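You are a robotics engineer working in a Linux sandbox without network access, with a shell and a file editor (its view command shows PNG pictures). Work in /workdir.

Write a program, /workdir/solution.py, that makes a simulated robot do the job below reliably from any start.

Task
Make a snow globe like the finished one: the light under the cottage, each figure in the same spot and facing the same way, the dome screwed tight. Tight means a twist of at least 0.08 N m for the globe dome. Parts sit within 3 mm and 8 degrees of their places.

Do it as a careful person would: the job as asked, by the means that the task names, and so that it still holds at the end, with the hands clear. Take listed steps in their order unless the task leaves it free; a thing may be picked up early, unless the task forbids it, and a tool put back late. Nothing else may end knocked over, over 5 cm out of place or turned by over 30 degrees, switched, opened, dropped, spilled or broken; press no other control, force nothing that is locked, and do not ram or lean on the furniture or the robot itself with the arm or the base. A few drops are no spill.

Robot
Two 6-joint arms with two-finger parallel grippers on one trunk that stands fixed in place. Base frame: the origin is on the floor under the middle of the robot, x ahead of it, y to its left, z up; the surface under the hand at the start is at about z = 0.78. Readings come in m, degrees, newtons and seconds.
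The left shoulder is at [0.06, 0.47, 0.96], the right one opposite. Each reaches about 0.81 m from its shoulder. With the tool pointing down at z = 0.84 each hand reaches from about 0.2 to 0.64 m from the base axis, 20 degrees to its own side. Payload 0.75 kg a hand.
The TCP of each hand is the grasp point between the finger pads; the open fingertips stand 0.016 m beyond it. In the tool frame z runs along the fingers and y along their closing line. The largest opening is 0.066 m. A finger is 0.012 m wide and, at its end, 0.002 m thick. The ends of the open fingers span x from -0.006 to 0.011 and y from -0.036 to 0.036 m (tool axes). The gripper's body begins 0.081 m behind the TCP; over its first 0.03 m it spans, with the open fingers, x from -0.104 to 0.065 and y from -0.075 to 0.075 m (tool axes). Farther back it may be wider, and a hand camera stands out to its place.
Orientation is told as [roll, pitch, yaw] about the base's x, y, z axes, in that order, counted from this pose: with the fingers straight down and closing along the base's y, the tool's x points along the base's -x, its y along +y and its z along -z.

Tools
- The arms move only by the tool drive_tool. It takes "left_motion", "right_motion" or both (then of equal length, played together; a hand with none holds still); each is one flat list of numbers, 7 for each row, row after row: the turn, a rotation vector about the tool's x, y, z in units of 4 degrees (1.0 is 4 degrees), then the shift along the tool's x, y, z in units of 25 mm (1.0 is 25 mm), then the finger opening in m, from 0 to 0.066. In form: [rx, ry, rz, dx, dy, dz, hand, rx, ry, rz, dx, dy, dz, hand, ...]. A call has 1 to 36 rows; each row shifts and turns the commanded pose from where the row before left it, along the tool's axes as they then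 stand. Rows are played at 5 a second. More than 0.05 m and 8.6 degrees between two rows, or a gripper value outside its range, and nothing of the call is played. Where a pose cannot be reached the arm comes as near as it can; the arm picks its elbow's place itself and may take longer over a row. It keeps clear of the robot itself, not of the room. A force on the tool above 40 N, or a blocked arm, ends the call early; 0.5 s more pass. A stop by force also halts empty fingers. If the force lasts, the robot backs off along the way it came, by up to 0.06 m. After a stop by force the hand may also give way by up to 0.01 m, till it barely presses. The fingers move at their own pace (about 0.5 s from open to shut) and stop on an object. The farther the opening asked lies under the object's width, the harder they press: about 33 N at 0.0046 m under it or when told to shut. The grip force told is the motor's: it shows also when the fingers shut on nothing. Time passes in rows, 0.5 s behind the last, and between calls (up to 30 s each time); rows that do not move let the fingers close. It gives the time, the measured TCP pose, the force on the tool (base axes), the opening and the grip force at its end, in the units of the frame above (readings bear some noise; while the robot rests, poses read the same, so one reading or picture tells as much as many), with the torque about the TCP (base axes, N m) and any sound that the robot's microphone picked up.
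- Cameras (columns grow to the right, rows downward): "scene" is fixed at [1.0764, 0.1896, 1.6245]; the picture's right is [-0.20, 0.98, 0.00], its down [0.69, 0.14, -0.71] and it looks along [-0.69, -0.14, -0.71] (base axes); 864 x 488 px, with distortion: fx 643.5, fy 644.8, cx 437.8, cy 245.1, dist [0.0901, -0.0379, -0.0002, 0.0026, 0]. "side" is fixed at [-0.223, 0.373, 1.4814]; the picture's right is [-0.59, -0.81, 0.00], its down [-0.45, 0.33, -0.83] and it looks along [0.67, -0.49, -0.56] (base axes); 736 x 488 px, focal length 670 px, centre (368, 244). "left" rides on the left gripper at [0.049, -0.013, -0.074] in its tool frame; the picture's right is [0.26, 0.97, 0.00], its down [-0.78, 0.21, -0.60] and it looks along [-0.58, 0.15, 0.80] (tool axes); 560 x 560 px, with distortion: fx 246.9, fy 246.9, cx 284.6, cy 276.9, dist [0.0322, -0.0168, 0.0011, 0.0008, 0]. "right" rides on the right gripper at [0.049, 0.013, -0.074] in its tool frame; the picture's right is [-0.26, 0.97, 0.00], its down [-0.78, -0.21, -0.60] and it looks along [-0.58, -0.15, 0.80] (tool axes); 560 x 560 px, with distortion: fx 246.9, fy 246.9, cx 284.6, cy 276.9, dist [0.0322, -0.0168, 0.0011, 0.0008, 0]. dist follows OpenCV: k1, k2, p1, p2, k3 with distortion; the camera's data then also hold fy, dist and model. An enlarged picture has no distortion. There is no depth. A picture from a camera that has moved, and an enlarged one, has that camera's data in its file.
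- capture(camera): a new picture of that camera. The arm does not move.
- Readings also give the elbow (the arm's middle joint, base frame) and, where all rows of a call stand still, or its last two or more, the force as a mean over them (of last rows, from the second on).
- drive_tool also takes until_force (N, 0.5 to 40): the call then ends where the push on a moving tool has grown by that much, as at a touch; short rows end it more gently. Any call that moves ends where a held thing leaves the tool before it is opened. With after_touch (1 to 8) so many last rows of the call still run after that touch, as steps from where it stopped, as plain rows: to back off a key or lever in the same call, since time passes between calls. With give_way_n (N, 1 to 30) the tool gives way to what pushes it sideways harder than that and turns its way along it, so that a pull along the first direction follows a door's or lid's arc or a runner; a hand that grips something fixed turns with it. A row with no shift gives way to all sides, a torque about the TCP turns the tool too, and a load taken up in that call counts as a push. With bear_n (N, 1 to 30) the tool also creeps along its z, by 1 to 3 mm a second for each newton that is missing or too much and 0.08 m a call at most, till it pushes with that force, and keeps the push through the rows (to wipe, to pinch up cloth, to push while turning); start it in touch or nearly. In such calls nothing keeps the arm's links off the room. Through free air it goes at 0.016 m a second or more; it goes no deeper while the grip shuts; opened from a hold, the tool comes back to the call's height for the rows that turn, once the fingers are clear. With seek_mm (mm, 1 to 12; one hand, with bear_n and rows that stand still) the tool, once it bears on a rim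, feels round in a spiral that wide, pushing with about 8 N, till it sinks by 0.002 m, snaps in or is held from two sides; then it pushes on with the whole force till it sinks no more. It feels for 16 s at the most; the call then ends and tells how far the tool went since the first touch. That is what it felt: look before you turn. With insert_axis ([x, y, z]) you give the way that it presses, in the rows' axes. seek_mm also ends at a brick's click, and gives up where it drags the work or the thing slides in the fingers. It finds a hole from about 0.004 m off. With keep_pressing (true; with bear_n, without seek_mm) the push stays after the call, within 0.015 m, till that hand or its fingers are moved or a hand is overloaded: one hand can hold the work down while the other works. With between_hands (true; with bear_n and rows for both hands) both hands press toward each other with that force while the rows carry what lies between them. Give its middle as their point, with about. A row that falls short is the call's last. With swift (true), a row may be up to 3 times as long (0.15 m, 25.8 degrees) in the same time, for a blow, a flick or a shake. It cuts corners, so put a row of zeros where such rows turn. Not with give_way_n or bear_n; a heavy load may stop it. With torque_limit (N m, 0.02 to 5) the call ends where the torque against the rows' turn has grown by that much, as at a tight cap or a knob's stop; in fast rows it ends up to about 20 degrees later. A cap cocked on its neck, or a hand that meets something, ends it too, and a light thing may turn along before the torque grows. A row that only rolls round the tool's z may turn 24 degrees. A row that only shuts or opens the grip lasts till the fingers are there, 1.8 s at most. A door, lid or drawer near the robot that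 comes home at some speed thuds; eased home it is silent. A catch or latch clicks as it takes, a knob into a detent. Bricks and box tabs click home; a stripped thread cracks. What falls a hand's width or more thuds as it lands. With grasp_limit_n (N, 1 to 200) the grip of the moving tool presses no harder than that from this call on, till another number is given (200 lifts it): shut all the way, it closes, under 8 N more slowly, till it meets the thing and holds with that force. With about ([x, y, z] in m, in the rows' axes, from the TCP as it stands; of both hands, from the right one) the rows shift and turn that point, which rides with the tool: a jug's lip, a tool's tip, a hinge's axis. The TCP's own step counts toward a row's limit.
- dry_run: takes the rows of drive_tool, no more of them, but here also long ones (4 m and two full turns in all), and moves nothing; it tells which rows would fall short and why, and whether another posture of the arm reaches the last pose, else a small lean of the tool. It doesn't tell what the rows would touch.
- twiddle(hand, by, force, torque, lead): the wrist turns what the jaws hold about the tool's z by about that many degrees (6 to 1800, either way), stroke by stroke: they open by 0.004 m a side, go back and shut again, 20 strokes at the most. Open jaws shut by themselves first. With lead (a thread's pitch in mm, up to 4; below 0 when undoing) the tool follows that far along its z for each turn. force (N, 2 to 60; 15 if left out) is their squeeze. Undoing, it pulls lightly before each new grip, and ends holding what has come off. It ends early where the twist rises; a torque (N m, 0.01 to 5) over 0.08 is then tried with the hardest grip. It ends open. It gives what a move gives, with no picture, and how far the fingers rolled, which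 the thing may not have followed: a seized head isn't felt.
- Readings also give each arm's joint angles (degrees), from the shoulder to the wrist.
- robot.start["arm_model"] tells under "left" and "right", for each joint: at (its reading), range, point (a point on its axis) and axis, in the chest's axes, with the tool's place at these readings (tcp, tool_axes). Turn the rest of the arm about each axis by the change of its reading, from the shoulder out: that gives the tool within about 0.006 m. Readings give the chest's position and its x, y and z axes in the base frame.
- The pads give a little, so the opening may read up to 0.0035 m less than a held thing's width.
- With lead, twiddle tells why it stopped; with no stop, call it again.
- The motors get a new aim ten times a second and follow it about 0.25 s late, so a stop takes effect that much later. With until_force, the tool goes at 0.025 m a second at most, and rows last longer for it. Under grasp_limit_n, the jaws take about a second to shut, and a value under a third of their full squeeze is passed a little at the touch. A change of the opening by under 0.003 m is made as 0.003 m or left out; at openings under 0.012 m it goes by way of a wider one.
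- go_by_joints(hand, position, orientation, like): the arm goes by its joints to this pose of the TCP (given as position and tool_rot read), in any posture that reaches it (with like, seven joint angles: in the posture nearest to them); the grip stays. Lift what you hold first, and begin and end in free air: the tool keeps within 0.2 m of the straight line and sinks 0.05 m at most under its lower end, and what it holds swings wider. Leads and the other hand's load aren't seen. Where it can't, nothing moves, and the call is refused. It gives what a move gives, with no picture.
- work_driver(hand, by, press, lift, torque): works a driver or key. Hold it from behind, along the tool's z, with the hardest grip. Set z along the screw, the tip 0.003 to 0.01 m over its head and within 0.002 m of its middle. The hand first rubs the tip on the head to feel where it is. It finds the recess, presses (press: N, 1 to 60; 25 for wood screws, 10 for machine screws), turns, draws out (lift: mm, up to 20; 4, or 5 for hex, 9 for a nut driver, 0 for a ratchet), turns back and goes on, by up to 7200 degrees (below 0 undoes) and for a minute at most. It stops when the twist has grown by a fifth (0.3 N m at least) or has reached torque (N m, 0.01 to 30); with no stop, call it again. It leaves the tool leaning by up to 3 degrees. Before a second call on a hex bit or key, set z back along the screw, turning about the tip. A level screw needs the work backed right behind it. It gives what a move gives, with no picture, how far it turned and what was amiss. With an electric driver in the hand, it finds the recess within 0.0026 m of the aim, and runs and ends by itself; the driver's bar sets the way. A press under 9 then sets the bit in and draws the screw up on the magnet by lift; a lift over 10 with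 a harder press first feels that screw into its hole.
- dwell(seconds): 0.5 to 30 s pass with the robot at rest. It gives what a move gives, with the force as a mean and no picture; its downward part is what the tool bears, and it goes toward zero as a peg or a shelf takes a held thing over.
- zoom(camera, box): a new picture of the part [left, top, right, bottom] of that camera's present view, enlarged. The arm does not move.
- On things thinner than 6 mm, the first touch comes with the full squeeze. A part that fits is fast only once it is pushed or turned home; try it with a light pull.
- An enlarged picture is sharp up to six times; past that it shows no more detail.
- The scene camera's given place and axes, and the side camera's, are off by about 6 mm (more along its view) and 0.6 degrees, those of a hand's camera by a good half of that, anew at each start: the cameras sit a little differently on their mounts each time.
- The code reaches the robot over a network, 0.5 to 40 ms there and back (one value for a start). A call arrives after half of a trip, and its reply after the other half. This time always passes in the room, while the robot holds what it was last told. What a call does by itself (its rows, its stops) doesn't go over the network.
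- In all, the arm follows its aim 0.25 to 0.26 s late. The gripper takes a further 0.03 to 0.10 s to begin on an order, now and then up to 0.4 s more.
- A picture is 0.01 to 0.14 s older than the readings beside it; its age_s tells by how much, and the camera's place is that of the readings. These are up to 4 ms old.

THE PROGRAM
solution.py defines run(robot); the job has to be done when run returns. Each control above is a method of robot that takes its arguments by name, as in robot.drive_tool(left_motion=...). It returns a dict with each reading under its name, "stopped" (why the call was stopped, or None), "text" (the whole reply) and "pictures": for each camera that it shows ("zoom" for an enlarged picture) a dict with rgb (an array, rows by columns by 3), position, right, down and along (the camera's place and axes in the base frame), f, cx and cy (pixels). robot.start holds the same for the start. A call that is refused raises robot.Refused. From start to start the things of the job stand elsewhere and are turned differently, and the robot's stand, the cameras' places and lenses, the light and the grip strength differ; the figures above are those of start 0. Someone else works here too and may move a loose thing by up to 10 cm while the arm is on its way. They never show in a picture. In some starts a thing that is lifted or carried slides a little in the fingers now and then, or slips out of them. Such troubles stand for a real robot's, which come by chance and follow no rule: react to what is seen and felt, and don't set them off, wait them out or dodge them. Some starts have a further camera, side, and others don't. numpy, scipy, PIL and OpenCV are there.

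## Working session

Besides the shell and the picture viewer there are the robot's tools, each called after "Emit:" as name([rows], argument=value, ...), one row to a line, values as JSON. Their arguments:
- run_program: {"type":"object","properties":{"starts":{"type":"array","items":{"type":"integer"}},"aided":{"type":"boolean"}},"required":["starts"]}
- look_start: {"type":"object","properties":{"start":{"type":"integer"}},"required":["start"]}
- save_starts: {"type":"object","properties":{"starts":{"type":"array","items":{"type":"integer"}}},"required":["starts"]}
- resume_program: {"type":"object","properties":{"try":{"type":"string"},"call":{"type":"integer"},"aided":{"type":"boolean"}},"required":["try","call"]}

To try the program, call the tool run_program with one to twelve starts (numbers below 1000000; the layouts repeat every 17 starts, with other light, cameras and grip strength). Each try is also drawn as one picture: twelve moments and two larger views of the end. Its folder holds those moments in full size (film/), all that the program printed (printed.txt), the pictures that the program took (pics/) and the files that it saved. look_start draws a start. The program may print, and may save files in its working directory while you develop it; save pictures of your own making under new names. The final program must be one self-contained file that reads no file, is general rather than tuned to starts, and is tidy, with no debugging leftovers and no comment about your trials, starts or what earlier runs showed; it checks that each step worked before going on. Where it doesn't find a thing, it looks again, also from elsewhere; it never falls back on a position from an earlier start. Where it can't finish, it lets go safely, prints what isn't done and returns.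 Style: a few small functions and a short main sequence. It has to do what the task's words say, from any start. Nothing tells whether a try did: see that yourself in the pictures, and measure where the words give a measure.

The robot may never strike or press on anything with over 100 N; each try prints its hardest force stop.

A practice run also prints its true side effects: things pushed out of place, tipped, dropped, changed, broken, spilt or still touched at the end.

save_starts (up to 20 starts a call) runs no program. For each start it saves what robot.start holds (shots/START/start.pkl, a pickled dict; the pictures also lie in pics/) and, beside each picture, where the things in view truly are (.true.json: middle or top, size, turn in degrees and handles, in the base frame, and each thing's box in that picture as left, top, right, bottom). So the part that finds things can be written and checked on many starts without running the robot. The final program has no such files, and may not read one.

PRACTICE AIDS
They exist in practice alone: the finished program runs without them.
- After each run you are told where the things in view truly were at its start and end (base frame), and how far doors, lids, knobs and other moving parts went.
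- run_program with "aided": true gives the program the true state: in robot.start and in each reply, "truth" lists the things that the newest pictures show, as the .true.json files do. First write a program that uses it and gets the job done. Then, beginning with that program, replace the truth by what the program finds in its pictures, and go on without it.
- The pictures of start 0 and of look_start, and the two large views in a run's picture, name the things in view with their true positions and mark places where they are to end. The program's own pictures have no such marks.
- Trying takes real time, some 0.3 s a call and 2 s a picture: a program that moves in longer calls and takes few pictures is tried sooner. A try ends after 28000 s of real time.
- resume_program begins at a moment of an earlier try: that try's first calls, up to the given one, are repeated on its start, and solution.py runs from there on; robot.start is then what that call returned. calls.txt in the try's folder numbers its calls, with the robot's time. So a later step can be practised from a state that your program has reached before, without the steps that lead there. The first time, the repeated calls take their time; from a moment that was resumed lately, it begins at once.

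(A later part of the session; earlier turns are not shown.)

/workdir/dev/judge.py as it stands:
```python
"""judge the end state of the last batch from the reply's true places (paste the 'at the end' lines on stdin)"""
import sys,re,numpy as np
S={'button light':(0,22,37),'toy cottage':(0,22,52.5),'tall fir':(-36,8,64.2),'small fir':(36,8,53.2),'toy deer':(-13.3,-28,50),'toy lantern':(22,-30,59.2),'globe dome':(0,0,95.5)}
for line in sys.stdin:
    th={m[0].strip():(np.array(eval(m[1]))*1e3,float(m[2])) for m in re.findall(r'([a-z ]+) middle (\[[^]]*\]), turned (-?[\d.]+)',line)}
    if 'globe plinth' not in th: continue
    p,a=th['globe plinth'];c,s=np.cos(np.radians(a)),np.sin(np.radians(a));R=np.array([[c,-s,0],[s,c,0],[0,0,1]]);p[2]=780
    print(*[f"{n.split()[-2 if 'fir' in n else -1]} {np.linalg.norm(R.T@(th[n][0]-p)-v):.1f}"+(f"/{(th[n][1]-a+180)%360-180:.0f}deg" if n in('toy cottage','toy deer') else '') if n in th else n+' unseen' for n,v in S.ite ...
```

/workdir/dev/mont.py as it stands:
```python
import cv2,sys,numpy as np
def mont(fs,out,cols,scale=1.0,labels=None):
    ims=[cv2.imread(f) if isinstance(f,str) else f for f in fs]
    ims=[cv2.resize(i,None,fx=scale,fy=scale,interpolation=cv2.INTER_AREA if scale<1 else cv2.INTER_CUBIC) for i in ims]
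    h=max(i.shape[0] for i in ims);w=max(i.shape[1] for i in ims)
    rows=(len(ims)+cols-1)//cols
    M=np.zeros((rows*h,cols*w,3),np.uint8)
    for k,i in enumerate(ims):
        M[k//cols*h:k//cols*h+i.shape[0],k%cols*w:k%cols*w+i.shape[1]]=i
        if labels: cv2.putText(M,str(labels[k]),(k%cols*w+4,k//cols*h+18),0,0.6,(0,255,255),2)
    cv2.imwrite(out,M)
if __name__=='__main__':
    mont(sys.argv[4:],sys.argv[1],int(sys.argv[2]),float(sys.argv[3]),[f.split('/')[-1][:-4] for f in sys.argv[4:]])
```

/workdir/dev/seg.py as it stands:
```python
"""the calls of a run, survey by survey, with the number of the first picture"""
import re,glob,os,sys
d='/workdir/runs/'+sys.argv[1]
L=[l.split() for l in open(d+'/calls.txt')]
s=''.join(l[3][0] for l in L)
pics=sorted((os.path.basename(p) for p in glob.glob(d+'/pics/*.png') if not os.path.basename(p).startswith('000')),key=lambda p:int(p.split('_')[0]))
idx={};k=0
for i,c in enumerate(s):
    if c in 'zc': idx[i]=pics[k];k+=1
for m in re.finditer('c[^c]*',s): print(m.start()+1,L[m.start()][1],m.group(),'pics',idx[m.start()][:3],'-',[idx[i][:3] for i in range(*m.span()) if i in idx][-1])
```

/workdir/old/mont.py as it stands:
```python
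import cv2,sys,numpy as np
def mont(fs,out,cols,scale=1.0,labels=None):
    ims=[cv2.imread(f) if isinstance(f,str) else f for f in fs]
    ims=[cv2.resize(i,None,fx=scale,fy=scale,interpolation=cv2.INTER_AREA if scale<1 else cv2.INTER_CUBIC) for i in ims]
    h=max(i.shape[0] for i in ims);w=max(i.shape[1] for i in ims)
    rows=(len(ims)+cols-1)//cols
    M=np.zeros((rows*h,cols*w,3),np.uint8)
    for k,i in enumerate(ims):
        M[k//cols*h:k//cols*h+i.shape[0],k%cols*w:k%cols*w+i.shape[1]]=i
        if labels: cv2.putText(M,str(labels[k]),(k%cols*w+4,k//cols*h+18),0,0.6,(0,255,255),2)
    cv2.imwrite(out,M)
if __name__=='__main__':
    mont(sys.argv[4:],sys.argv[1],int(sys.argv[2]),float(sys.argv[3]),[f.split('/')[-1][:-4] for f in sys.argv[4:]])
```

```bash
cd /workdir && cmp solution.py dev/sol_110.py && python3 dev/judge.py <<'E'
globe plinth middle [0.385, -0.178, 0.798], turned -96.0 degrees; button light middle [0.406, -0.18, 0.817], turned 9.0 degrees; toy cottage middle [0.406, -0.179, 0.832], turned -95.0 degrees; tall fir middle [0.396, -0.143, 0.844], turned 89.0 degrees; small fir middle [0.389, -0.214, 0.833], turned 122.0 degrees; toy deer middle [0.358, -0.161, 0.83], turned -95.0 degrees; toy lantern middle [0.352, -0.196, 0.839], turned -111.0 degrees; globe dome middle [0.385, -0.178, 0.876], turned 86.0 degrees
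globe plinth middle [0.476, -0.119, 0.798], turned 101.0 degrees; button light middle [0.454, -0.124, 0.817], turned -146.0 degrees; toy cottage middle [0.455, -0.123, 0.832], turned 102.0 degrees; tall fir middle [0.475, -0.156, 0.844], turned -107.0 degrees; small fir middle [0.461, -0.086, 0.833], turned 44.0 degrees; toy deer middle [0.506, -0.126, 0.83], turned 101.0 degrees; toy lantern middle [0.501, -0.092, 0.839], turned -17.0 degrees; globe dome middle [0.476, -0.119, 0.876], turned 169.0 degrees
globe plinth middle [0.4, -0.074, 0.798], turned 89.0 degrees; button light middle [0.378, -0.074, 0.817], turned 44.0 degrees; toy cottage middle [0.378, -0.074, 0.832], turned 90.0 degrees; tall fir middle [0.392, -0.109, 0.844], turned 129.0 degrees; small fir middle [0.392, -0.038, 0.833], turned 103.0 degrees; toy deer middle [0.428, -0.087, 0.83], turned 89.0 degrees; toy lantern middle [0.43, -0.053, 0.839], turned -91.0 degrees; globe dome middle [0.4, -0.074, 0.876], turned 59.0 degrees
globe plinth middle [0.366, -0.132, 0.798], turned -5.0 degrees; button light middle [0.368, -0.11, 0.817], turned 10.0 degrees; toy cottage middle [0.368, -0.11, 0.832], turned -5.0 degrees; tall fir middle [0.33, -0.121, 0.844], turned -111.0 degrees; small fir middle [0.402, -0.127, 0.833], turned -140.0 degrees; toy deer middle [0.35, -0.159, 0.83], turned -5.0 degrees; toy lantern middle [0.385, -0.164, 0.839], turned -4.0 degrees; globe dome middle [0.366, -0.132, 0.876], turned -148.0 degrees
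E
python3 dev/seg.py 110_start345 2>&1 | head -9; python3 dev/seg.py 110_start347 2>&1 | head -10
```

```text
light 0.9 | cottage 1.6/1deg | tall 0.7 | small 0.7 | deer 1.0/1deg | lantern 1.2 | dome 0.5
light 0.9 | cottage 0.8/1deg | tall 0.2 | small 0.9 | deer 0.7/0deg | lantern 0.5 | dome 0.5
light 0.4 | cottage 0.6/1deg | tall 1.1 | small 0.7 | deer 0.8/0deg | lantern 0.6 | dome 0.5
light 0.1 | cottage 0.5/0deg | tall 0.9 | small 0.6 | deer 0.4/0deg | lantern 0.4 | dome 0.5
3 8.9 czzzzzzzzzzzzzzzzzddzdzdzzzd pics 004 - 034
31 46.0 cdzddzddddddzzdzzdzzddddzzdzzddddzdd pics 037 - 078
67 106.3 czddzdzdzzzd pics 082 - 093
79 131.4 czdzdzdddzzddd pics 096 - 108
93 166.8 czzzzzzzzzdzdzddzddddddzddzddddd pics 113 - 142
125 227.3 czzzzzzzzzdzdzddzdddddddzzddzzdzzddzzdzzddddzdd pics 149 - 197
172 300.4 czddzdzdzzzd pics 201 - 211
184 322.0 czdzdddzddddddddzddzddddd pics 214 - 235
209 384.3 czdzdddzdddddzzdzzdzzddzzdzzddddzdd pics 242 - 276
3 9.1 czzzzzzzzzzzzzzzzzddzdzdzzzd pics 004 - 035
31 45.5 cdzddzddddddddzzdzzdzzdddzzdzzddddzdd pics 038 - 081
68 116.2 czdzdzdddzzddd pics 085 - 097
82 149.1 czzzzzzzzzddzdzdzzzd pics 102 - 121
102 176.3 czdzdzdzdddzddddddddddzddzddddd pics 124 - 153
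133 252.2 czddzdzdzzzd pics 160 - 170
145 274.2 czdzdzdddzddddddddzzddzzddzzddddzzdzzddzzdzzddddzdd pics 173 - 225
196 366.1 czdzdddzddddddzzddzzdzzddddzzdzzddddzdd pics 229 - 267
235 440.6 czdzdddzddddddzddzddzddzddddd pics 271 - 296
264 505.7 czdzdddzdddddddzzddzzdzzddddddzzdzzddddzdd pics 302 - 343
```

```bash
cd /workdir && sel(){ ls runs/$1/pics/*.png | awk -F/ -v a=$2 -v b=$3 '{split($NF,x,"_"); if(x[1]>=a && x[1]<=b) print}'; }; python3 dev/mont.py dev/m1.png 6 0.45 $(sel 110_start345 96 113) $(sel 110_start347 85 102)
```

```text
(no output)
```

View /workdir/dev/m1.png

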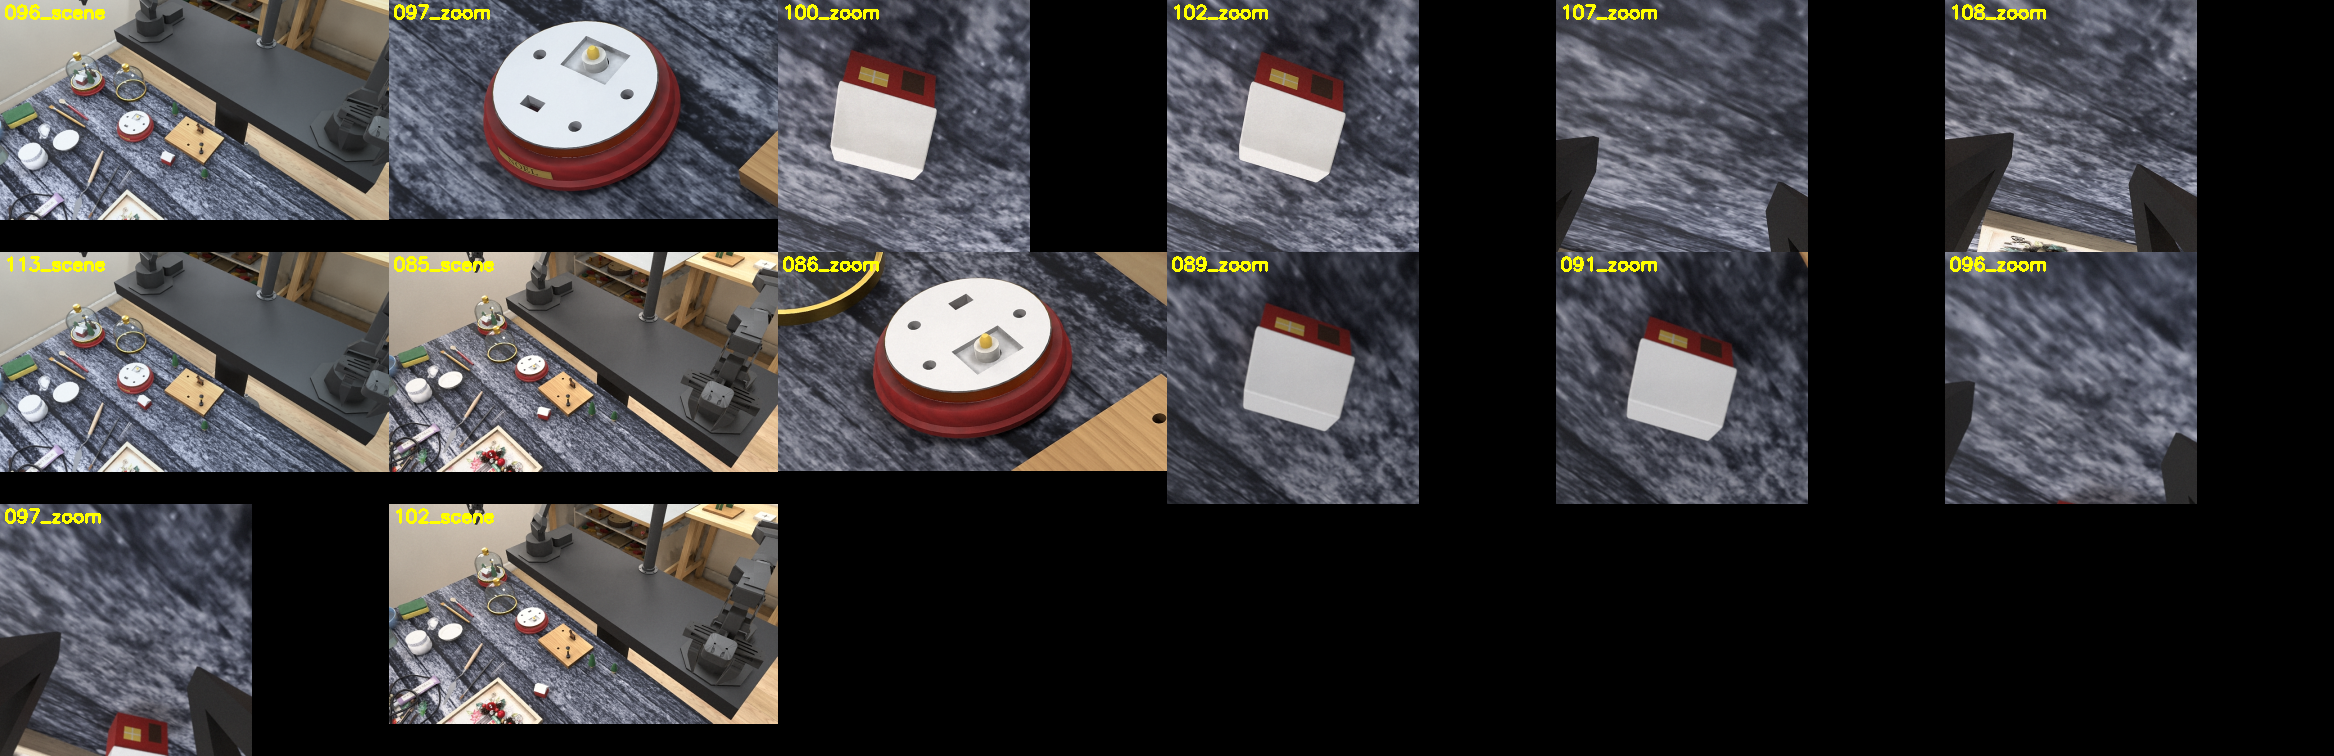

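Emit:
run_program(starts=[348,349,350,351])

```text
start 348: the program ran to its end; ended at 1002 s after 542 calls; force stops 0; side effects: none; picture: runs/111_start348/film.png
truly, at the start (base frame, m): globe plinth middle [0.491, -0.079, 0.798], turned -86.0 degrees; button light middle [0.364, 0.091, 0.792], turned -138.0 degrees; toy cottage middle [0.511, 0.065, 0.816], turned 50.0 degrees; tall fir middle [0.615, 0.081, 0.818], turned 163.0 degrees; small fir middle [0.435, -0.216, 0.807], turned -156.0 degrees; toy deer middle [0.421, 0.117, 0.81], turned -91.0 degrees; toy lantern middle [0.492, 0.172, 0.819], turned -91.0 degrees; globe dome middle [0.528, -0.245, 0.85], turned 177.0 degrees; figure board middle [0.456, 0.118, 0.788], turned -91.0 degrees; clear wrapper middle [0.687, 0.022, 0.785], its own corners [[0.653, 0.026, 0.78], [0.661, 0.001, 0.78], [0.72, 0.025, 0.78], [0.715, 0.039, 0.781]], 72% lying open; finished snow globe middle [0.45, -0.431, 0.863], turned -71.0 degrees
truly, at the end (base frame, m): globe plinth middle [0.491, -0.097, 0.798], turned -81.0 degrees; button light middle [0.513, -0.094, 0.817], turned -128.0 degrees; toy cottage middle [0.513, -0.094, 0.832], turned -81.0 degrees; tall fir middle [0.493, -0.06, 0.844], turned 135.0 degrees; small fir middle [0.504, -0.131, 0.833], turned -95.0 degrees; toy deer middle [0.462, -0.088, 0.83], turned -80.0 degrees; toy lantern middle [0.465, -0.123, 0.839], turned -155.0 degrees; globe dome middle [0.491, -0.097, 0.876], turned 63.0 degrees; finished snow globe middle [0.45, -0.431, 0.863], turned -71.0 degrees; soft dusting brush middle [0.624, -0.36, 0.785], turned -87.0 degrees
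The snow globe is finished.

start 349: the program ran to its end; ended at 1399 s after 788 calls; force stops 0; side effects: none; picture: runs/111_start349/film.png
truly, at the start (base frame, m): globe plinth middle [0.454, -0.095, 0.798], turned -86.0 degrees; button light middle [0.486, 0.132, 0.792], turned -5.0 degrees; toy cottage middle [0.492, 0.195, 0.8], turned -84.0 degrees; tall fir middle [0.347, 0.251, 0.818], turned -164.0 degrees; small fir middle [0.321, -0.024, 0.807], turned -10.0 degrees; toy deer middle [0.365, 0.099, 0.81], turned -90.0 degrees; toy lantern middle [0.435, 0.155, 0.819], turned -90.0 degrees; globe dome middle [0.446, -0.275, 0.85], turned -111.0 degrees; figure board middle [0.4, 0.1, 0.788], turned -90.0 degrees; fox card middle [0.629, 0.327, 0.781], turned -48.0 degrees; clear wrapper middle [0.637, 0.022, 0.785], its own corners [[0.603, 0.026, 0.78], [0.611, 0.002, 0.78], [0.67, 0.025, 0.78], [0.665, 0.039, 0.781]], 72% lying open; paste spatula middle [0.726, -0.056, 0.787], turned -147.0 degrees; frosted paper sprig middle [0.654, 0.351, 0.78], turned 45.0 degrees; soft dusting brush middle [0.574, -0.36, 0.785], turned -87.0 degrees; finished snow globe middle [0.46, -0.457, 0.863], turned -95.0 degrees; paper hat cutout middle [0.626, 0.428, 0.781], turned 101.0 degrees
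truly, at the end (base frame, m): globe plinth middle [0.433, -0.08, 0.798], turned -95.0 degrees; button light middle [0.454, -0.082, 0.817], turned -152.0 degrees; toy cottage middle [0.455, -0.082, 0.832], turned -95.0 degrees; tall fir middle [0.444, -0.045, 0.844], turned -128.0 degrees; small fir middle [0.438, -0.116, 0.833], turned -17.0 degrees; toy deer middle [0.406, -0.065, 0.83], turned -95.0 degrees; toy lantern middle [0.401, -0.1, 0.839], turned -75.0 degrees; globe dome middle [0.433, -0.08, 0.876], turned 145.0 degrees; finished snow globe middle [0.46, -0.457, 0.863], turned -95.0 degrees; soft dusting brush middle [0.574, -0.36, 0.785], turned -87.0 degrees; paper hat cutout middle [0.626, 0.428, 0.781], turned 101.0 degrees; foam tape roll middle [0.649, 0.51, 0.785], turned -90.0 degrees; plywood sledge shape middle [0.661, 0.442, 0.783], turned 70.0 degrees; paper poinsettia middle [0.664, 0.445, 0.78], turned 63.0 degrees; flat paintbrush middle [0.609, -0.35, 0.785], turned -82.0 degrees
Trying again: the lantern does not go into its place
The snow globe is finished.

start 350: the program ran to its end; ended at 842 s after 536 calls; force stops 0; side effects: none; picture: runs/111_start350/film.png
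truly, at the start (base frame, m): globe plinth middle [0.322, -0.198, 0.798], turned 2.0 degrees; button light middle [0.397, 0.151, 0.792], turned 161.0 degrees; toy cottage middle [0.264, 0.118, 0.8], turned -162.0 degrees; tall fir middle [0.467, -0.021, 0.818], turned 5.0 degrees; small fir middle [0.34, -0.09, 0.807], turned 153.0 degrees; toy deer middle [0.326, 0.028, 0.81], turned -83.0 degrees; toy lantern middle [0.388, 0.092, 0.819], turned -83.0 degrees; globe dome middle [0.352, -0.388, 0.85], turned -72.0 degrees; figure board middle [0.36, 0.033, 0.788], turned -83.0 degrees; soft dusting brush middle [0.524, -0.46, 0.785], turned -87.0 degrees; small sorting dish middle [0.625, -0.34, 0.793], turned -90.0 degrees; flat paintbrush middle [0.559, -0.45, 0.785], turned -82.0 degrees; finished snow globe middle [0.366, -0.555, 0.863], turned -97.0 degrees; clear wrapper middle [0.587, -0.078, 0.785], its own corners [[0.553, -0.074, 0.78], [0.561, -0.098, 0.78], [0.62, -0.075, 0.78], [0.615, -0.061, 0.781]], 72% lying open; paste spatula middle [0.676, -0.156, 0.787], turned -147.0 degrees; fox card middle [0.579, 0.227, 0.781], turned -48.0 degrees
truly, at the end (base frame, m): globe plinth middle [0.322, -0.198, 0.798], turned 1.0 degrees; button light middle [0.323, -0.175, 0.817], turned 46.0 degrees; toy cottage middle [0.322, -0.175, 0.832], turned 1.0 degrees; tall fir middle [0.287, -0.19, 0.844], turned -13.0 degrees; small fir middle [0.358, -0.188, 0.833], turned -132.0 degrees; toy deer middle [0.309, -0.225, 0.83], turned 1.0 degrees; toy lantern middle [0.345, -0.227, 0.839], turned 15.0 degrees; globe dome middle [0.322, -0.198, 0.876], turned -97.0 degrees; finished snow globe middle [0.366, -0.555, 0.863], turned -97.0 degrees; soft dusting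 brush middle [0.524, -0.46, 0.785], turned -87.0 degrees; flat paintbrush middle [0.559, -0.45, 0.785], turned -82.0 degrees; greeting card middle [0.58, 0.58, 0.78], turned -84.0 degrees; foam tape roll middle [0.599, 0.41, 0.785], turned -90.0 degrees; paper hat cutout middle [0.576, 0.328, 0.781], turned 101.0 degrees; sponge middle [0.67, -0.57, 0.796]
Trying again: the cottage faces the other way
The snow globe is finished.

start 351: the program ran to its end; ended at 751 s after 432 calls; force stops 0; side effects: none; picture: runs/111_start351/film.png
truly, at the start (base frame, m): globe plinth middle [0.352, -0.047, 0.798], turned -79.0 degrees; button light middle [0.253, 0.275, 0.792], turned -45.0 degrees; toy cottage middle [0.363, 0.119, 0.816], turned -133.0 degrees; tall fir middle [0.266, 0.146, 0.818], turned 27.0 degrees; small fir middle [0.499, 0.159, 0.807], turned -56.0 degrees; toy deer middle [0.315, 0.149, 0.81], turned -90.0 degrees; toy lantern middle [0.385, 0.205, 0.819], turned -90.0 degrees; globe dome middle [0.379, -0.213, 0.85], turned 11.0 degrees; figure board middle [0.35, 0.15, 0.788], turned -90.0 degrees; clear wrapper middle [0.587, 0.072, 0.785], its own corners [[0.553, 0.076, 0.78], [0.561, 0.051, 0.78], [0.62, 0.075, 0.78], [0.615, 0.089, 0.781]], 72% lying open; paste spatula middle [0.676, -0.006, 0.787], turned -147.0 degrees; small sorting dish middle [0.625, -0.19, 0.793], turned -90.0 degrees; fine paintbrush middle [0.65, 0.05, 0.783], turned 23.0 degrees; fox card middle [0.579, 0.377, 0.781], turned -48.0 degrees; soft dusting brush middle [0.524, -0.31, 0.785], turned -87.0 degrees; flat paintbrush middle [0.559, -0.3, 0.785], turned -82.0 degrees
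truly, at the end (base frame, m): globe plinth middle [0.349, -0.049, 0.798], turned -79.0 degrees; button light middle [0.371, -0.044, 0.817], turned -170.0 degrees; toy cottage middle [0.371, -0.044, 0.832], turned -79.0 degrees; tall fir middle [0.35, -0.012, 0.844], turned -63.0 degrees; small fir middle [0.363, -0.082, 0.833], turned -155.0 degrees; toy deer middle [0.319, -0.04, 0.83], turned -79.0 degrees; toy lantern middle [0.324, -0.075, 0.839], turned -22.0 degrees; globe dome middle [0.349, -0.049, 0.876], turned 130.0 degrees; finished snow globe middle [0.412, -0.396, 0.863], turned -81.0 degrees; paper hat cutout middle [0.576, 0.478, 0.781], turned 101.0 degrees; foam tape roll middle [0.599, 0.559, 0.785], turned -90.0 degrees; plywood sledge shape middle [0.611, 0.492, 0.783], turned 70.0 degrees; paper poinsettia middle [0.614, 0.495, 0.78], turned 63.0 degrees; fox card middle [0.579, 0.377, 0.781], turned -48.0 degrees; soft dusting brush middle [0.524, -0.31, 0.785], turned -87.0 degrees; paper baubles cutout middle [0.627, 0.457, 0.782], turned -131.0 degrees
The snow globe is finished.
```

```bash
cd /workdir && cmp solution.py dev/sol_110.py && python3 dev/judge.py <<'E'
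globe plinth middle [0.491, -0.097, 0.798], turned -81.0 degrees; button light middle [0.513, -0.094, 0.817], turned -128.0 degrees; toy cottage middle [0.513, -0.094, 0.832], turned -81.0 degrees; tall fir middle [0.493, -0.06, 0.844], turned 135.0 degrees; small fir middle [0.504, -0.131, 0.833], turned -95.0 degrees; toy deer middle [0.462, -0.088, 0.83], turned -80.0 degrees; toy lantern middle [0.465, -0.123, 0.839], turned -155.0 degrees; globe dome middle [0.491, -0.097, 0.876], turned 63.0 degrees
globe plinth middle [0.433, -0.08, 0.798], turned -95.0 degrees; button light middle [0.454, -0.082, 0.817], turned -152.0 degrees; toy cottage middle [0.455, -0.082, 0.832], turned -95.0 degrees; tall fir middle [0.444, -0.045, 0.844], turned -128.0 degrees; small fir middle [0.438, -0.116, 0.833], turned -17.0 degrees; toy deer middle [0.406, -0.065, 0.83], turned -95.0 degrees; toy lantern middle [0.401, -0.1, 0.839], turned -75.0 degrees; globe dome middle [0.433, -0.08, 0.876], turned 145.0 degrees
globe plinth middle [0.322, -0.198, 0.798], turned 1.0 degrees; button light middle [0.323, -0.175, 0.817], turned 46.0 degrees; toy cottage middle [0.322, -0.175, 0.832], turned 1.0 degrees; tall fir middle [0.287, -0.19, 0.844], turned -13.0 degrees; small fir middle [0.358, -0.188, 0.833], turned -132.0 degrees; toy deer middle [0.309, -0.225, 0.83], turned 1.0 degrees; toy lantern middle [0.345, -0.227, 0.839], turned 15.0 degrees; globe dome middle [0.322, -0.198, 0.876], turned -97.0 degrees
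globe plinth middle [0.349, -0.049, 0.798], turned -79.0 degrees; button light middle [0.371, -0.044, 0.817], turned -170.0 degrees; toy cottage middle [0.371, -0.044, 0.832], turned -79.0 degrees; tall fir middle [0.35, -0.012, 0.844], turned -63.0 degrees; small fir middle [0.363, -0.082, 0.833], turned -155.0 degrees; toy deer middle [0.319, -0.04, 0.83], turned -79.0 degrees; toy lantern middle [0.324, -0.075, 0.839], turned -22.0 degrees; globe dome middle [0.349, -0.049, 0.876], turned 130.0 degrees
E
python3 dev/seg.py 111_start349 2>&1 | cut -c1-400
```

```text
light 0.5 | cottage 0.7/0deg | tall 0.4 | small 0.6 | deer 0.8/1deg | lantern 0.5 | dome 0.5
light 0.9 | cottage 0.5/0deg | tall 0.3 | small 0.6 | deer 0.7/0deg | lantern 0.8 | dome 0.5
light 1.7 | cottage 1.2/0deg | tall 1.3 | small 1.4 | deer 1.2/0deg | lantern 0.8 | dome 0.5
light 0.9 | cottage 1.0/0deg | tall 0.2 | small 1.1 | deer 1.3/0deg | lantern 1.4 | dome 0.5
3 8.9 czzzzzzzzzzzzzzzzzzzzddzdzdzzzd pics 004 - 038
34 48.0 czzzzzzzzzzzzdzddzddddddddddzddzddddd pics 041 - 079
71 115.0 czzzzzzzzzzddzdzdzzzd pics 087 - 107
92 141.7 czzzzzzzzzzzzdzdddzdddddzzddzzddzzdddddzzdzzddddzdd pics 110 - 164
143 222.3 czzzzzzzzzdzdzddzdddddddddzddzddddd pics 168 - 200
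178 289.5 czzzzzzzzzdzdzddzdddddzzddzzdzzddzzdzzddddzdd pics 207 - 252
223 354.1 czzzzzzzzzzzzdzdddzdddddzzdzzdzzddddzzdzzdddddddzzdzzddddzdd pics 255 - 316
283 449.4 czzzzzzzzzdzddzdddddzzdzzdzzdddzzdzzddddzdd pics 319 - 361
326 509.3 czzzzzzzzzdzdddzddddddzzdzzdzzdddddddddzzdzzdddddddddzzdzzdddddddddzzdzzdddddddddzzdzzdddddddddzzdzzdddddddddzzdzzdddddddddzzdzzdddddddddzzdzzdddddddddzzdzzdddddddddzzdzzdddddddddzzdzzdddddddddzzdzzdzzdddddddddzzdzzdddddddddzzdzzddd pics 364 - 603
558 977.9 czzzzzzzzddzzddzzdzzddddddddzzdzzddddzdd pics 608 - 646
598 1052.2 czddzdzdzzzd pics 649 - 659
610 1070.6 czdzdddzdddddzzddzzdzzddddddddzzdzzddddzdd pics 661 - 701
652 1154.3 czdzddzdddddzzddzzddzzdzzdddzzdzzdzzdzzddddzdd pics 704 - 748
698 1252.9 cdzdddzddddddddddddddddddddddddddddddddzddzddddddddddddddddddddddddddddddzddzddddddddzddd pics 751 - 837
787 1399.2 cz pics 842 - 843
```

Emit:
run_program(starts=[352,353,354,355])

```text
start 352: the program ran to its end; ended at 992 s after 528 calls; force stops 1, the hardest at 40 N; side effects: none; picture: runs/112_start352/film.png
truly, at the start (base frame, m): globe plinth middle [0.46, -0.079, 0.798], turned 8.0 degrees; button light middle [0.303, 0.031, 0.808], turned -103.0 degrees; toy cottage middle [0.255, 0.011, 0.8], turned 74.0 degrees; tall fir middle [0.477, 0.057, 0.818], turned 110.0 degrees; small fir middle [0.269, -0.08, 0.807], turned -53.0 degrees; toy deer middle [0.323, 0.111, 0.81], turned -91.0 degrees; toy lantern middle [0.394, 0.165, 0.819], turned -91.0 degrees; globe dome middle [0.362, -0.251, 0.85], turned 10.0 degrees; figure board middle [0.358, 0.111, 0.788], turned -91.0 degrees; clear wrapper middle [0.587, 0.022, 0.785], its own corners [[0.553, 0.026, 0.78], [0.561, 0.001, 0.78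], [0.62, 0.025, 0.78], [0.615, 0.039, 0.781]], 72% lying open; finished snow globe middle [0.407, -0.422, 0.863], turned -81.0 degrees; paste spatula middle [0.676, -0.056, 0.787], turned -147.0 degrees; soft dusting brush middle [0.524, -0.36, 0.785], turned -87.0 degrees; small sorting dish middle [0.625, -0.24, 0.793], turned -90.0 degrees; flat paintbrush middle [0.559, -0.35, 0.785], turned -82.0 degrees; fine paintbrush middle [0.65, 0.0, 0.783], turned 23.0 degrees
truly, at the end (base frame, m): globe plinth middle [0.482, -0.09, 0.798], turned 23.0 degrees; button light middle [0.474, -0.069, 0.817], turned -23.0 degrees; toy cottage middle [0.473, -0.069, 0.832], turned 23.0 degrees; tall fir middle [0.446, -0.096, 0.844], turned 116.0 degrees; small fir middle [0.511, -0.068, 0.833], turned -52.0 degrees; toy deer middle [0.481, -0.121, 0.83], turned 23.0 degrees; toy lantern middle [0.513, -0.109, 0.839], turned -173.0 degrees; globe dome middle [0.482, -0.09, 0.876], turned 114.0 degrees; finished snow globe middle [0.407, -0.422, 0.863], turned -81.0 degrees; soft dusting brush middle [0.524, -0.36, 0.785], turned -87.0 degrees; paper hat cutout middle [0.576, 0.428, 0.781], turned 101.0 degrees; foam tape roll middle [0.599, 0.509, 0.785], turned -90.0 degrees; flat paintbrush middle [0.559, -0.35, 0.785], turned -82.0 degrees; plywood sledge shape middle [0.611, 0.442, 0.783], turned 70.0 degrees; paper poinsettia middle [0.614, 0.445, 0.78], turned 63.0 degrees; greeting card middle [0.58, 0.68, 0.78], turned -84.0 degrees
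Trying again: the right arm was stopped: stopped in row 5 (right hand): the force on the tool passed its limit at 40 N (the readings are from after the stop); the commanded pose is now the measured one
The snow globe is finished.

start 353: the program ran to its end; ended at 921 s after 568 calls; force stops 0; side effects: none; picture: runs/112_start353/film.png
truly, at the start (base frame, m): globe plinth middle [0.426, -0.14, 0.798], turned -96.0 degrees; button light middle [0.461, 0.07, 0.792], turned 81.0 degrees; toy cottage middle [0.327, 0.154, 0.816], turned -50.0 degrees; tall fir middle [0.297, -0.098, 0.818], turned 131.0 degrees; small fir middle [0.5, 0.086, 0.807], turned -79.0 degrees; toy deer middle [0.3, 0.071, 0.81], turned -91.0 degrees; toy lantern middle [0.372, 0.125, 0.819], turned -91.0 degrees; globe dome middle [0.352, -0.317, 0.85], turned 123.0 degrees; figure board middle [0.335, 0.071, 0.788], turned -91.0 degrees; clear wrapper middle [0.587, -0.028, 0.785], its own corners [[0.553, -0.024, 0.78], [0.561, -0.049, 0.78], [0.62, -0.025, 0.78], [0.615, -0.011, 0.781]], 72% lying open; paste spatula middle [0.676, -0.106, 0.787], turned -147.0 degrees; fine paintbrush middle [0.65, -0.05, 0.783], turned 23.0 degrees; small sorting dish middle [0.625, -0.29, 0.793], turned -90.0 degrees; soft dusting brush middle [0.524, -0.41, 0.785], turned -87.0 degrees; finished snow globe middle [0.367, -0.493, 0.863], turned -85.0 degrees
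truly, at the end (base frame, m): globe plinth middle [0.426, -0.141, 0.798], turned -96.0 degrees; button light middle [0.447, -0.143, 0.817], turned -52.0 degrees; toy cottage middle [0.448, -0.144, 0.832], turned -96.0 degrees; tall fir middle [0.437, -0.106, 0.844], turned 144.0 degrees; small fir middle [0.43, -0.178, 0.833], turned -20.0 degrees; toy deer middle [0.399, -0.125, 0.83], turned -95.0 degrees; toy lantern middle [0.394, -0.16, 0.839], turned -85.0 degrees; globe dome middle [0.426, -0.141, 0.876], turned 47.0 degrees; finished snow globe middle [0.367, -0.493, 0.863], turned -85.0 degrees; soft dusting brush middle [0.524, -0.41, 0.785], turned -87.0 degrees; flat paintbrush middle [0.559, -0.4, 0.785], turned -82.0 degrees; foam tape roll middle [0.599, 0.459, 0.785], turned -90.0 degrees; greeting card middle [0.58, 0.63, 0.78], turned -84.0 degrees; paper hat cutout middle [0.576, 0.378, 0.781], turned 101.0 degrees; plywood sledge shape middle [0.611, 0.392, 0.783], turned 70.0 degrees; paper poinsettia middle [0.614, 0.395, 0.78], turned 63.0 degrees
Trying again: the fingers did not close on the light
The snow globe is finished.

start 354: the program ran to its end; ended at 921 s after 486 calls; force stops 0; side effects: none; picture: runs/112_start354/film.png
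truly, at the start (base frame, m): globe plinth middle [0.356, -0.158, 0.798], turned 21.0 degrees; button light middle [0.473, 0.054, 0.792], turned -164.0 degrees; toy cottage middle [0.451, 0.126, 0.8], turned -129.0 degrees; tall fir middle [0.369, 0.047, 0.824], turned -98.0 degrees; small fir middle [0.452, -0.016, 0.807], turned 90.0 degrees; toy deer middle [0.3, 0.056, 0.81], turned -98.0 degrees; toy lantern middle [0.377, 0.101, 0.819], turned -98.0 degrees; globe dome middle [0.335, -0.32, 0.85], turned -90.0 degrees; figure board middle [0.335, 0.052, 0.788], turned -98.0 degrees; fox card middle [0.579, 0.277, 0.781], turned -48.0 degrees; clear wrapper middle [0.587, -0.028, 0.785], its own corners [[0.553, -0.024, 0.78], [0.561, -0.049, 0.78], [0.62, -0.025, 0.78], [0.615, -0.011, 0.781]], 72% lying open; frosted paper sprig middle [0.604, 0.301, 0.78], turned 45.0 degrees; paper deer cutout middle [0.627, 0.282, 0.781], turned 23.0 degrees; paper leaf middle [0.636, 0.285, 0.78], turned 85.0 degrees; paper hat cutout middle [0.576, 0.378, 0.781], turned 101.0 degrees; finished snow globe middle [0.365, -0.48, 0.863], turned -76.0 degrees
truly, at the end (base frame, m): globe plinth middle [0.359, -0.154, 0.798], turned 20.0 degrees; button light middle [0.351, -0.134, 0.817], turned -141.0 degrees; toy cottage middle [0.352, -0.134, 0.832], turned 20.0 degrees; tall fir middle [0.323, -0.159, 0.844], turned -138.0 degrees; small fir middle [0.39, -0.135, 0.833], turned -121.0 degrees; toy deer middle [0.356, -0.185, 0.83], turned 20.0 degrees; toy lantern middle [0.39, -0.175, 0.839], turned 144.0 degrees; globe dome middle [0.359, -0.154, 0.876], turned -152.0 degrees; finished snow globe middle [0.365, -0.48, 0.863], turned -76.0 degrees; soft dusting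 brush middle [0.524, -0.41, 0.785], turned -87.0 degrees; flat paintbrush middle [0.559, -0.4, 0.785], turned -82.0 degrees; greeting card middle [0.58, 0.63, 0.78], turned -84.0 degrees; paper hat cutout middle [0.576, 0.378, 0.781], turned 101.0 degrees; plywood sledge shape middle [0.611, 0.392, 0.783], turned 70.0 degrees; paper poinsettia middle [0.614, 0.395, 0.78], turned 63.0 degrees; paper poinsettia middle [0.631, 0.411, 0.781], turned -15.0 degrees
Trying again: the cottage faces the other way
The snow globe is finished.

start 355: the program ran to its end; ended at 965 s after 591 calls; force stops 0; side effects: none; picture: runs/112_start355/film.png
truly, at the start (base frame, m): globe plinth middle [0.383, -0.142, 0.798], turned -91.0 degrees; button light middle [0.261, 0.12, 0.792], turned 39.0 degrees; toy cottage middle [0.313, 0.229, 0.795], turned 1.0 degrees; tall fir middle [0.463, 0.027, 0.818], turned -100.0 degrees; small fir middle [0.27, -0.05, 0.807], turned 103.0 degrees; toy deer middle [0.319, 0.07, 0.81], turned -92.0 degrees; toy lantern middle [0.391, 0.123, 0.819], turned -92.0 degrees; globe dome middle [0.368, -0.324, 0.85], turned 132.0 degrees; figure board middle [0.354, 0.069, 0.788], turned -92.0 degrees; clear wrapper middle [0.587, -0.028, 0.785], its own corners [[0.553, -0.024, 0.78], [0.561, -0.048, 0.78], [0.62, -0.025, 0.78], [0.615, -0.011, 0.781]], 72% lying open; paste spatula middle [0.676, -0.106, 0.787], turned -147.0 degrees; fine paintbrush middle [0.65, -0.05, 0.783], turned 23.0 degrees; small sorting dish middle [0.625, -0.29, 0.793], turned -90.0 degrees; soft dusting brush middle [0.524, -0.41, 0.785], turned -87.0 degrees; finished snow globe middle [0.38, -0.497, 0.863], turned -87.0 degrees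; flat paintbrush middle [0.559, -0.4, 0.785], turned -82.0 degrees
truly, at the end (base frame, m): globe plinth middle [0.385, -0.139, 0.798], turned -91.0 degrees; button light middle [0.406, -0.14, 0.817], turned -16.0 degrees; toy cottage middle [0.407, -0.14, 0.832], turned -91.0 degrees; tall fir middle [0.393, -0.104, 0.844], turned 165.0 degrees; small fir middle [0.392, -0.175, 0.833], turned 123.0 degrees; toy deer middle [0.357, -0.126, 0.83], turned -91.0 degrees; toy lantern middle [0.355, -0.161, 0.839], turned -9.0 degrees; globe dome middle [0.385, -0.139, 0.876], turned 82.0 degrees; finished snow globe middle [0.38, -0.497, 0.863], turned -87.0 degrees; soft dusting brush middle [0.524, -0.41, 0.785], turned -87.0 degrees; foam tape roll middle [0.599, 0.46, 0.785], turned -90.0 degrees; greeting card middle [0.58, 0.63, 0.78], turned -84.0 degrees; paper hat cutout middle [0.576, 0.378, 0.781], turned 101.0 degrees; flat paintbrush middle [0.559, -0.4, 0.785], turned -82.0 degrees; plywood sledge shape middle [0.611, 0.392, 0.783], turned 70.0 degrees; paper poinsettia middle [0.614, 0.395, 0.78], turned 63.0 degrees
The snow globe is finished.
```

```bash
cd /workdir; sel(){ ls runs/$1/pics/*.png | awk -F/ -v a=$2 -v b=$3 '{split($NF,x,"_"); if(x[1]>=a && x[1]<=b) print}'; }; python3 dev/mont.py dev/m1.png 7 0.5 $(sel 111_start349 378 430) $(sel 111_start349 596 603) $(sel 111_start349 636 646)
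```

```text
(no output)
```

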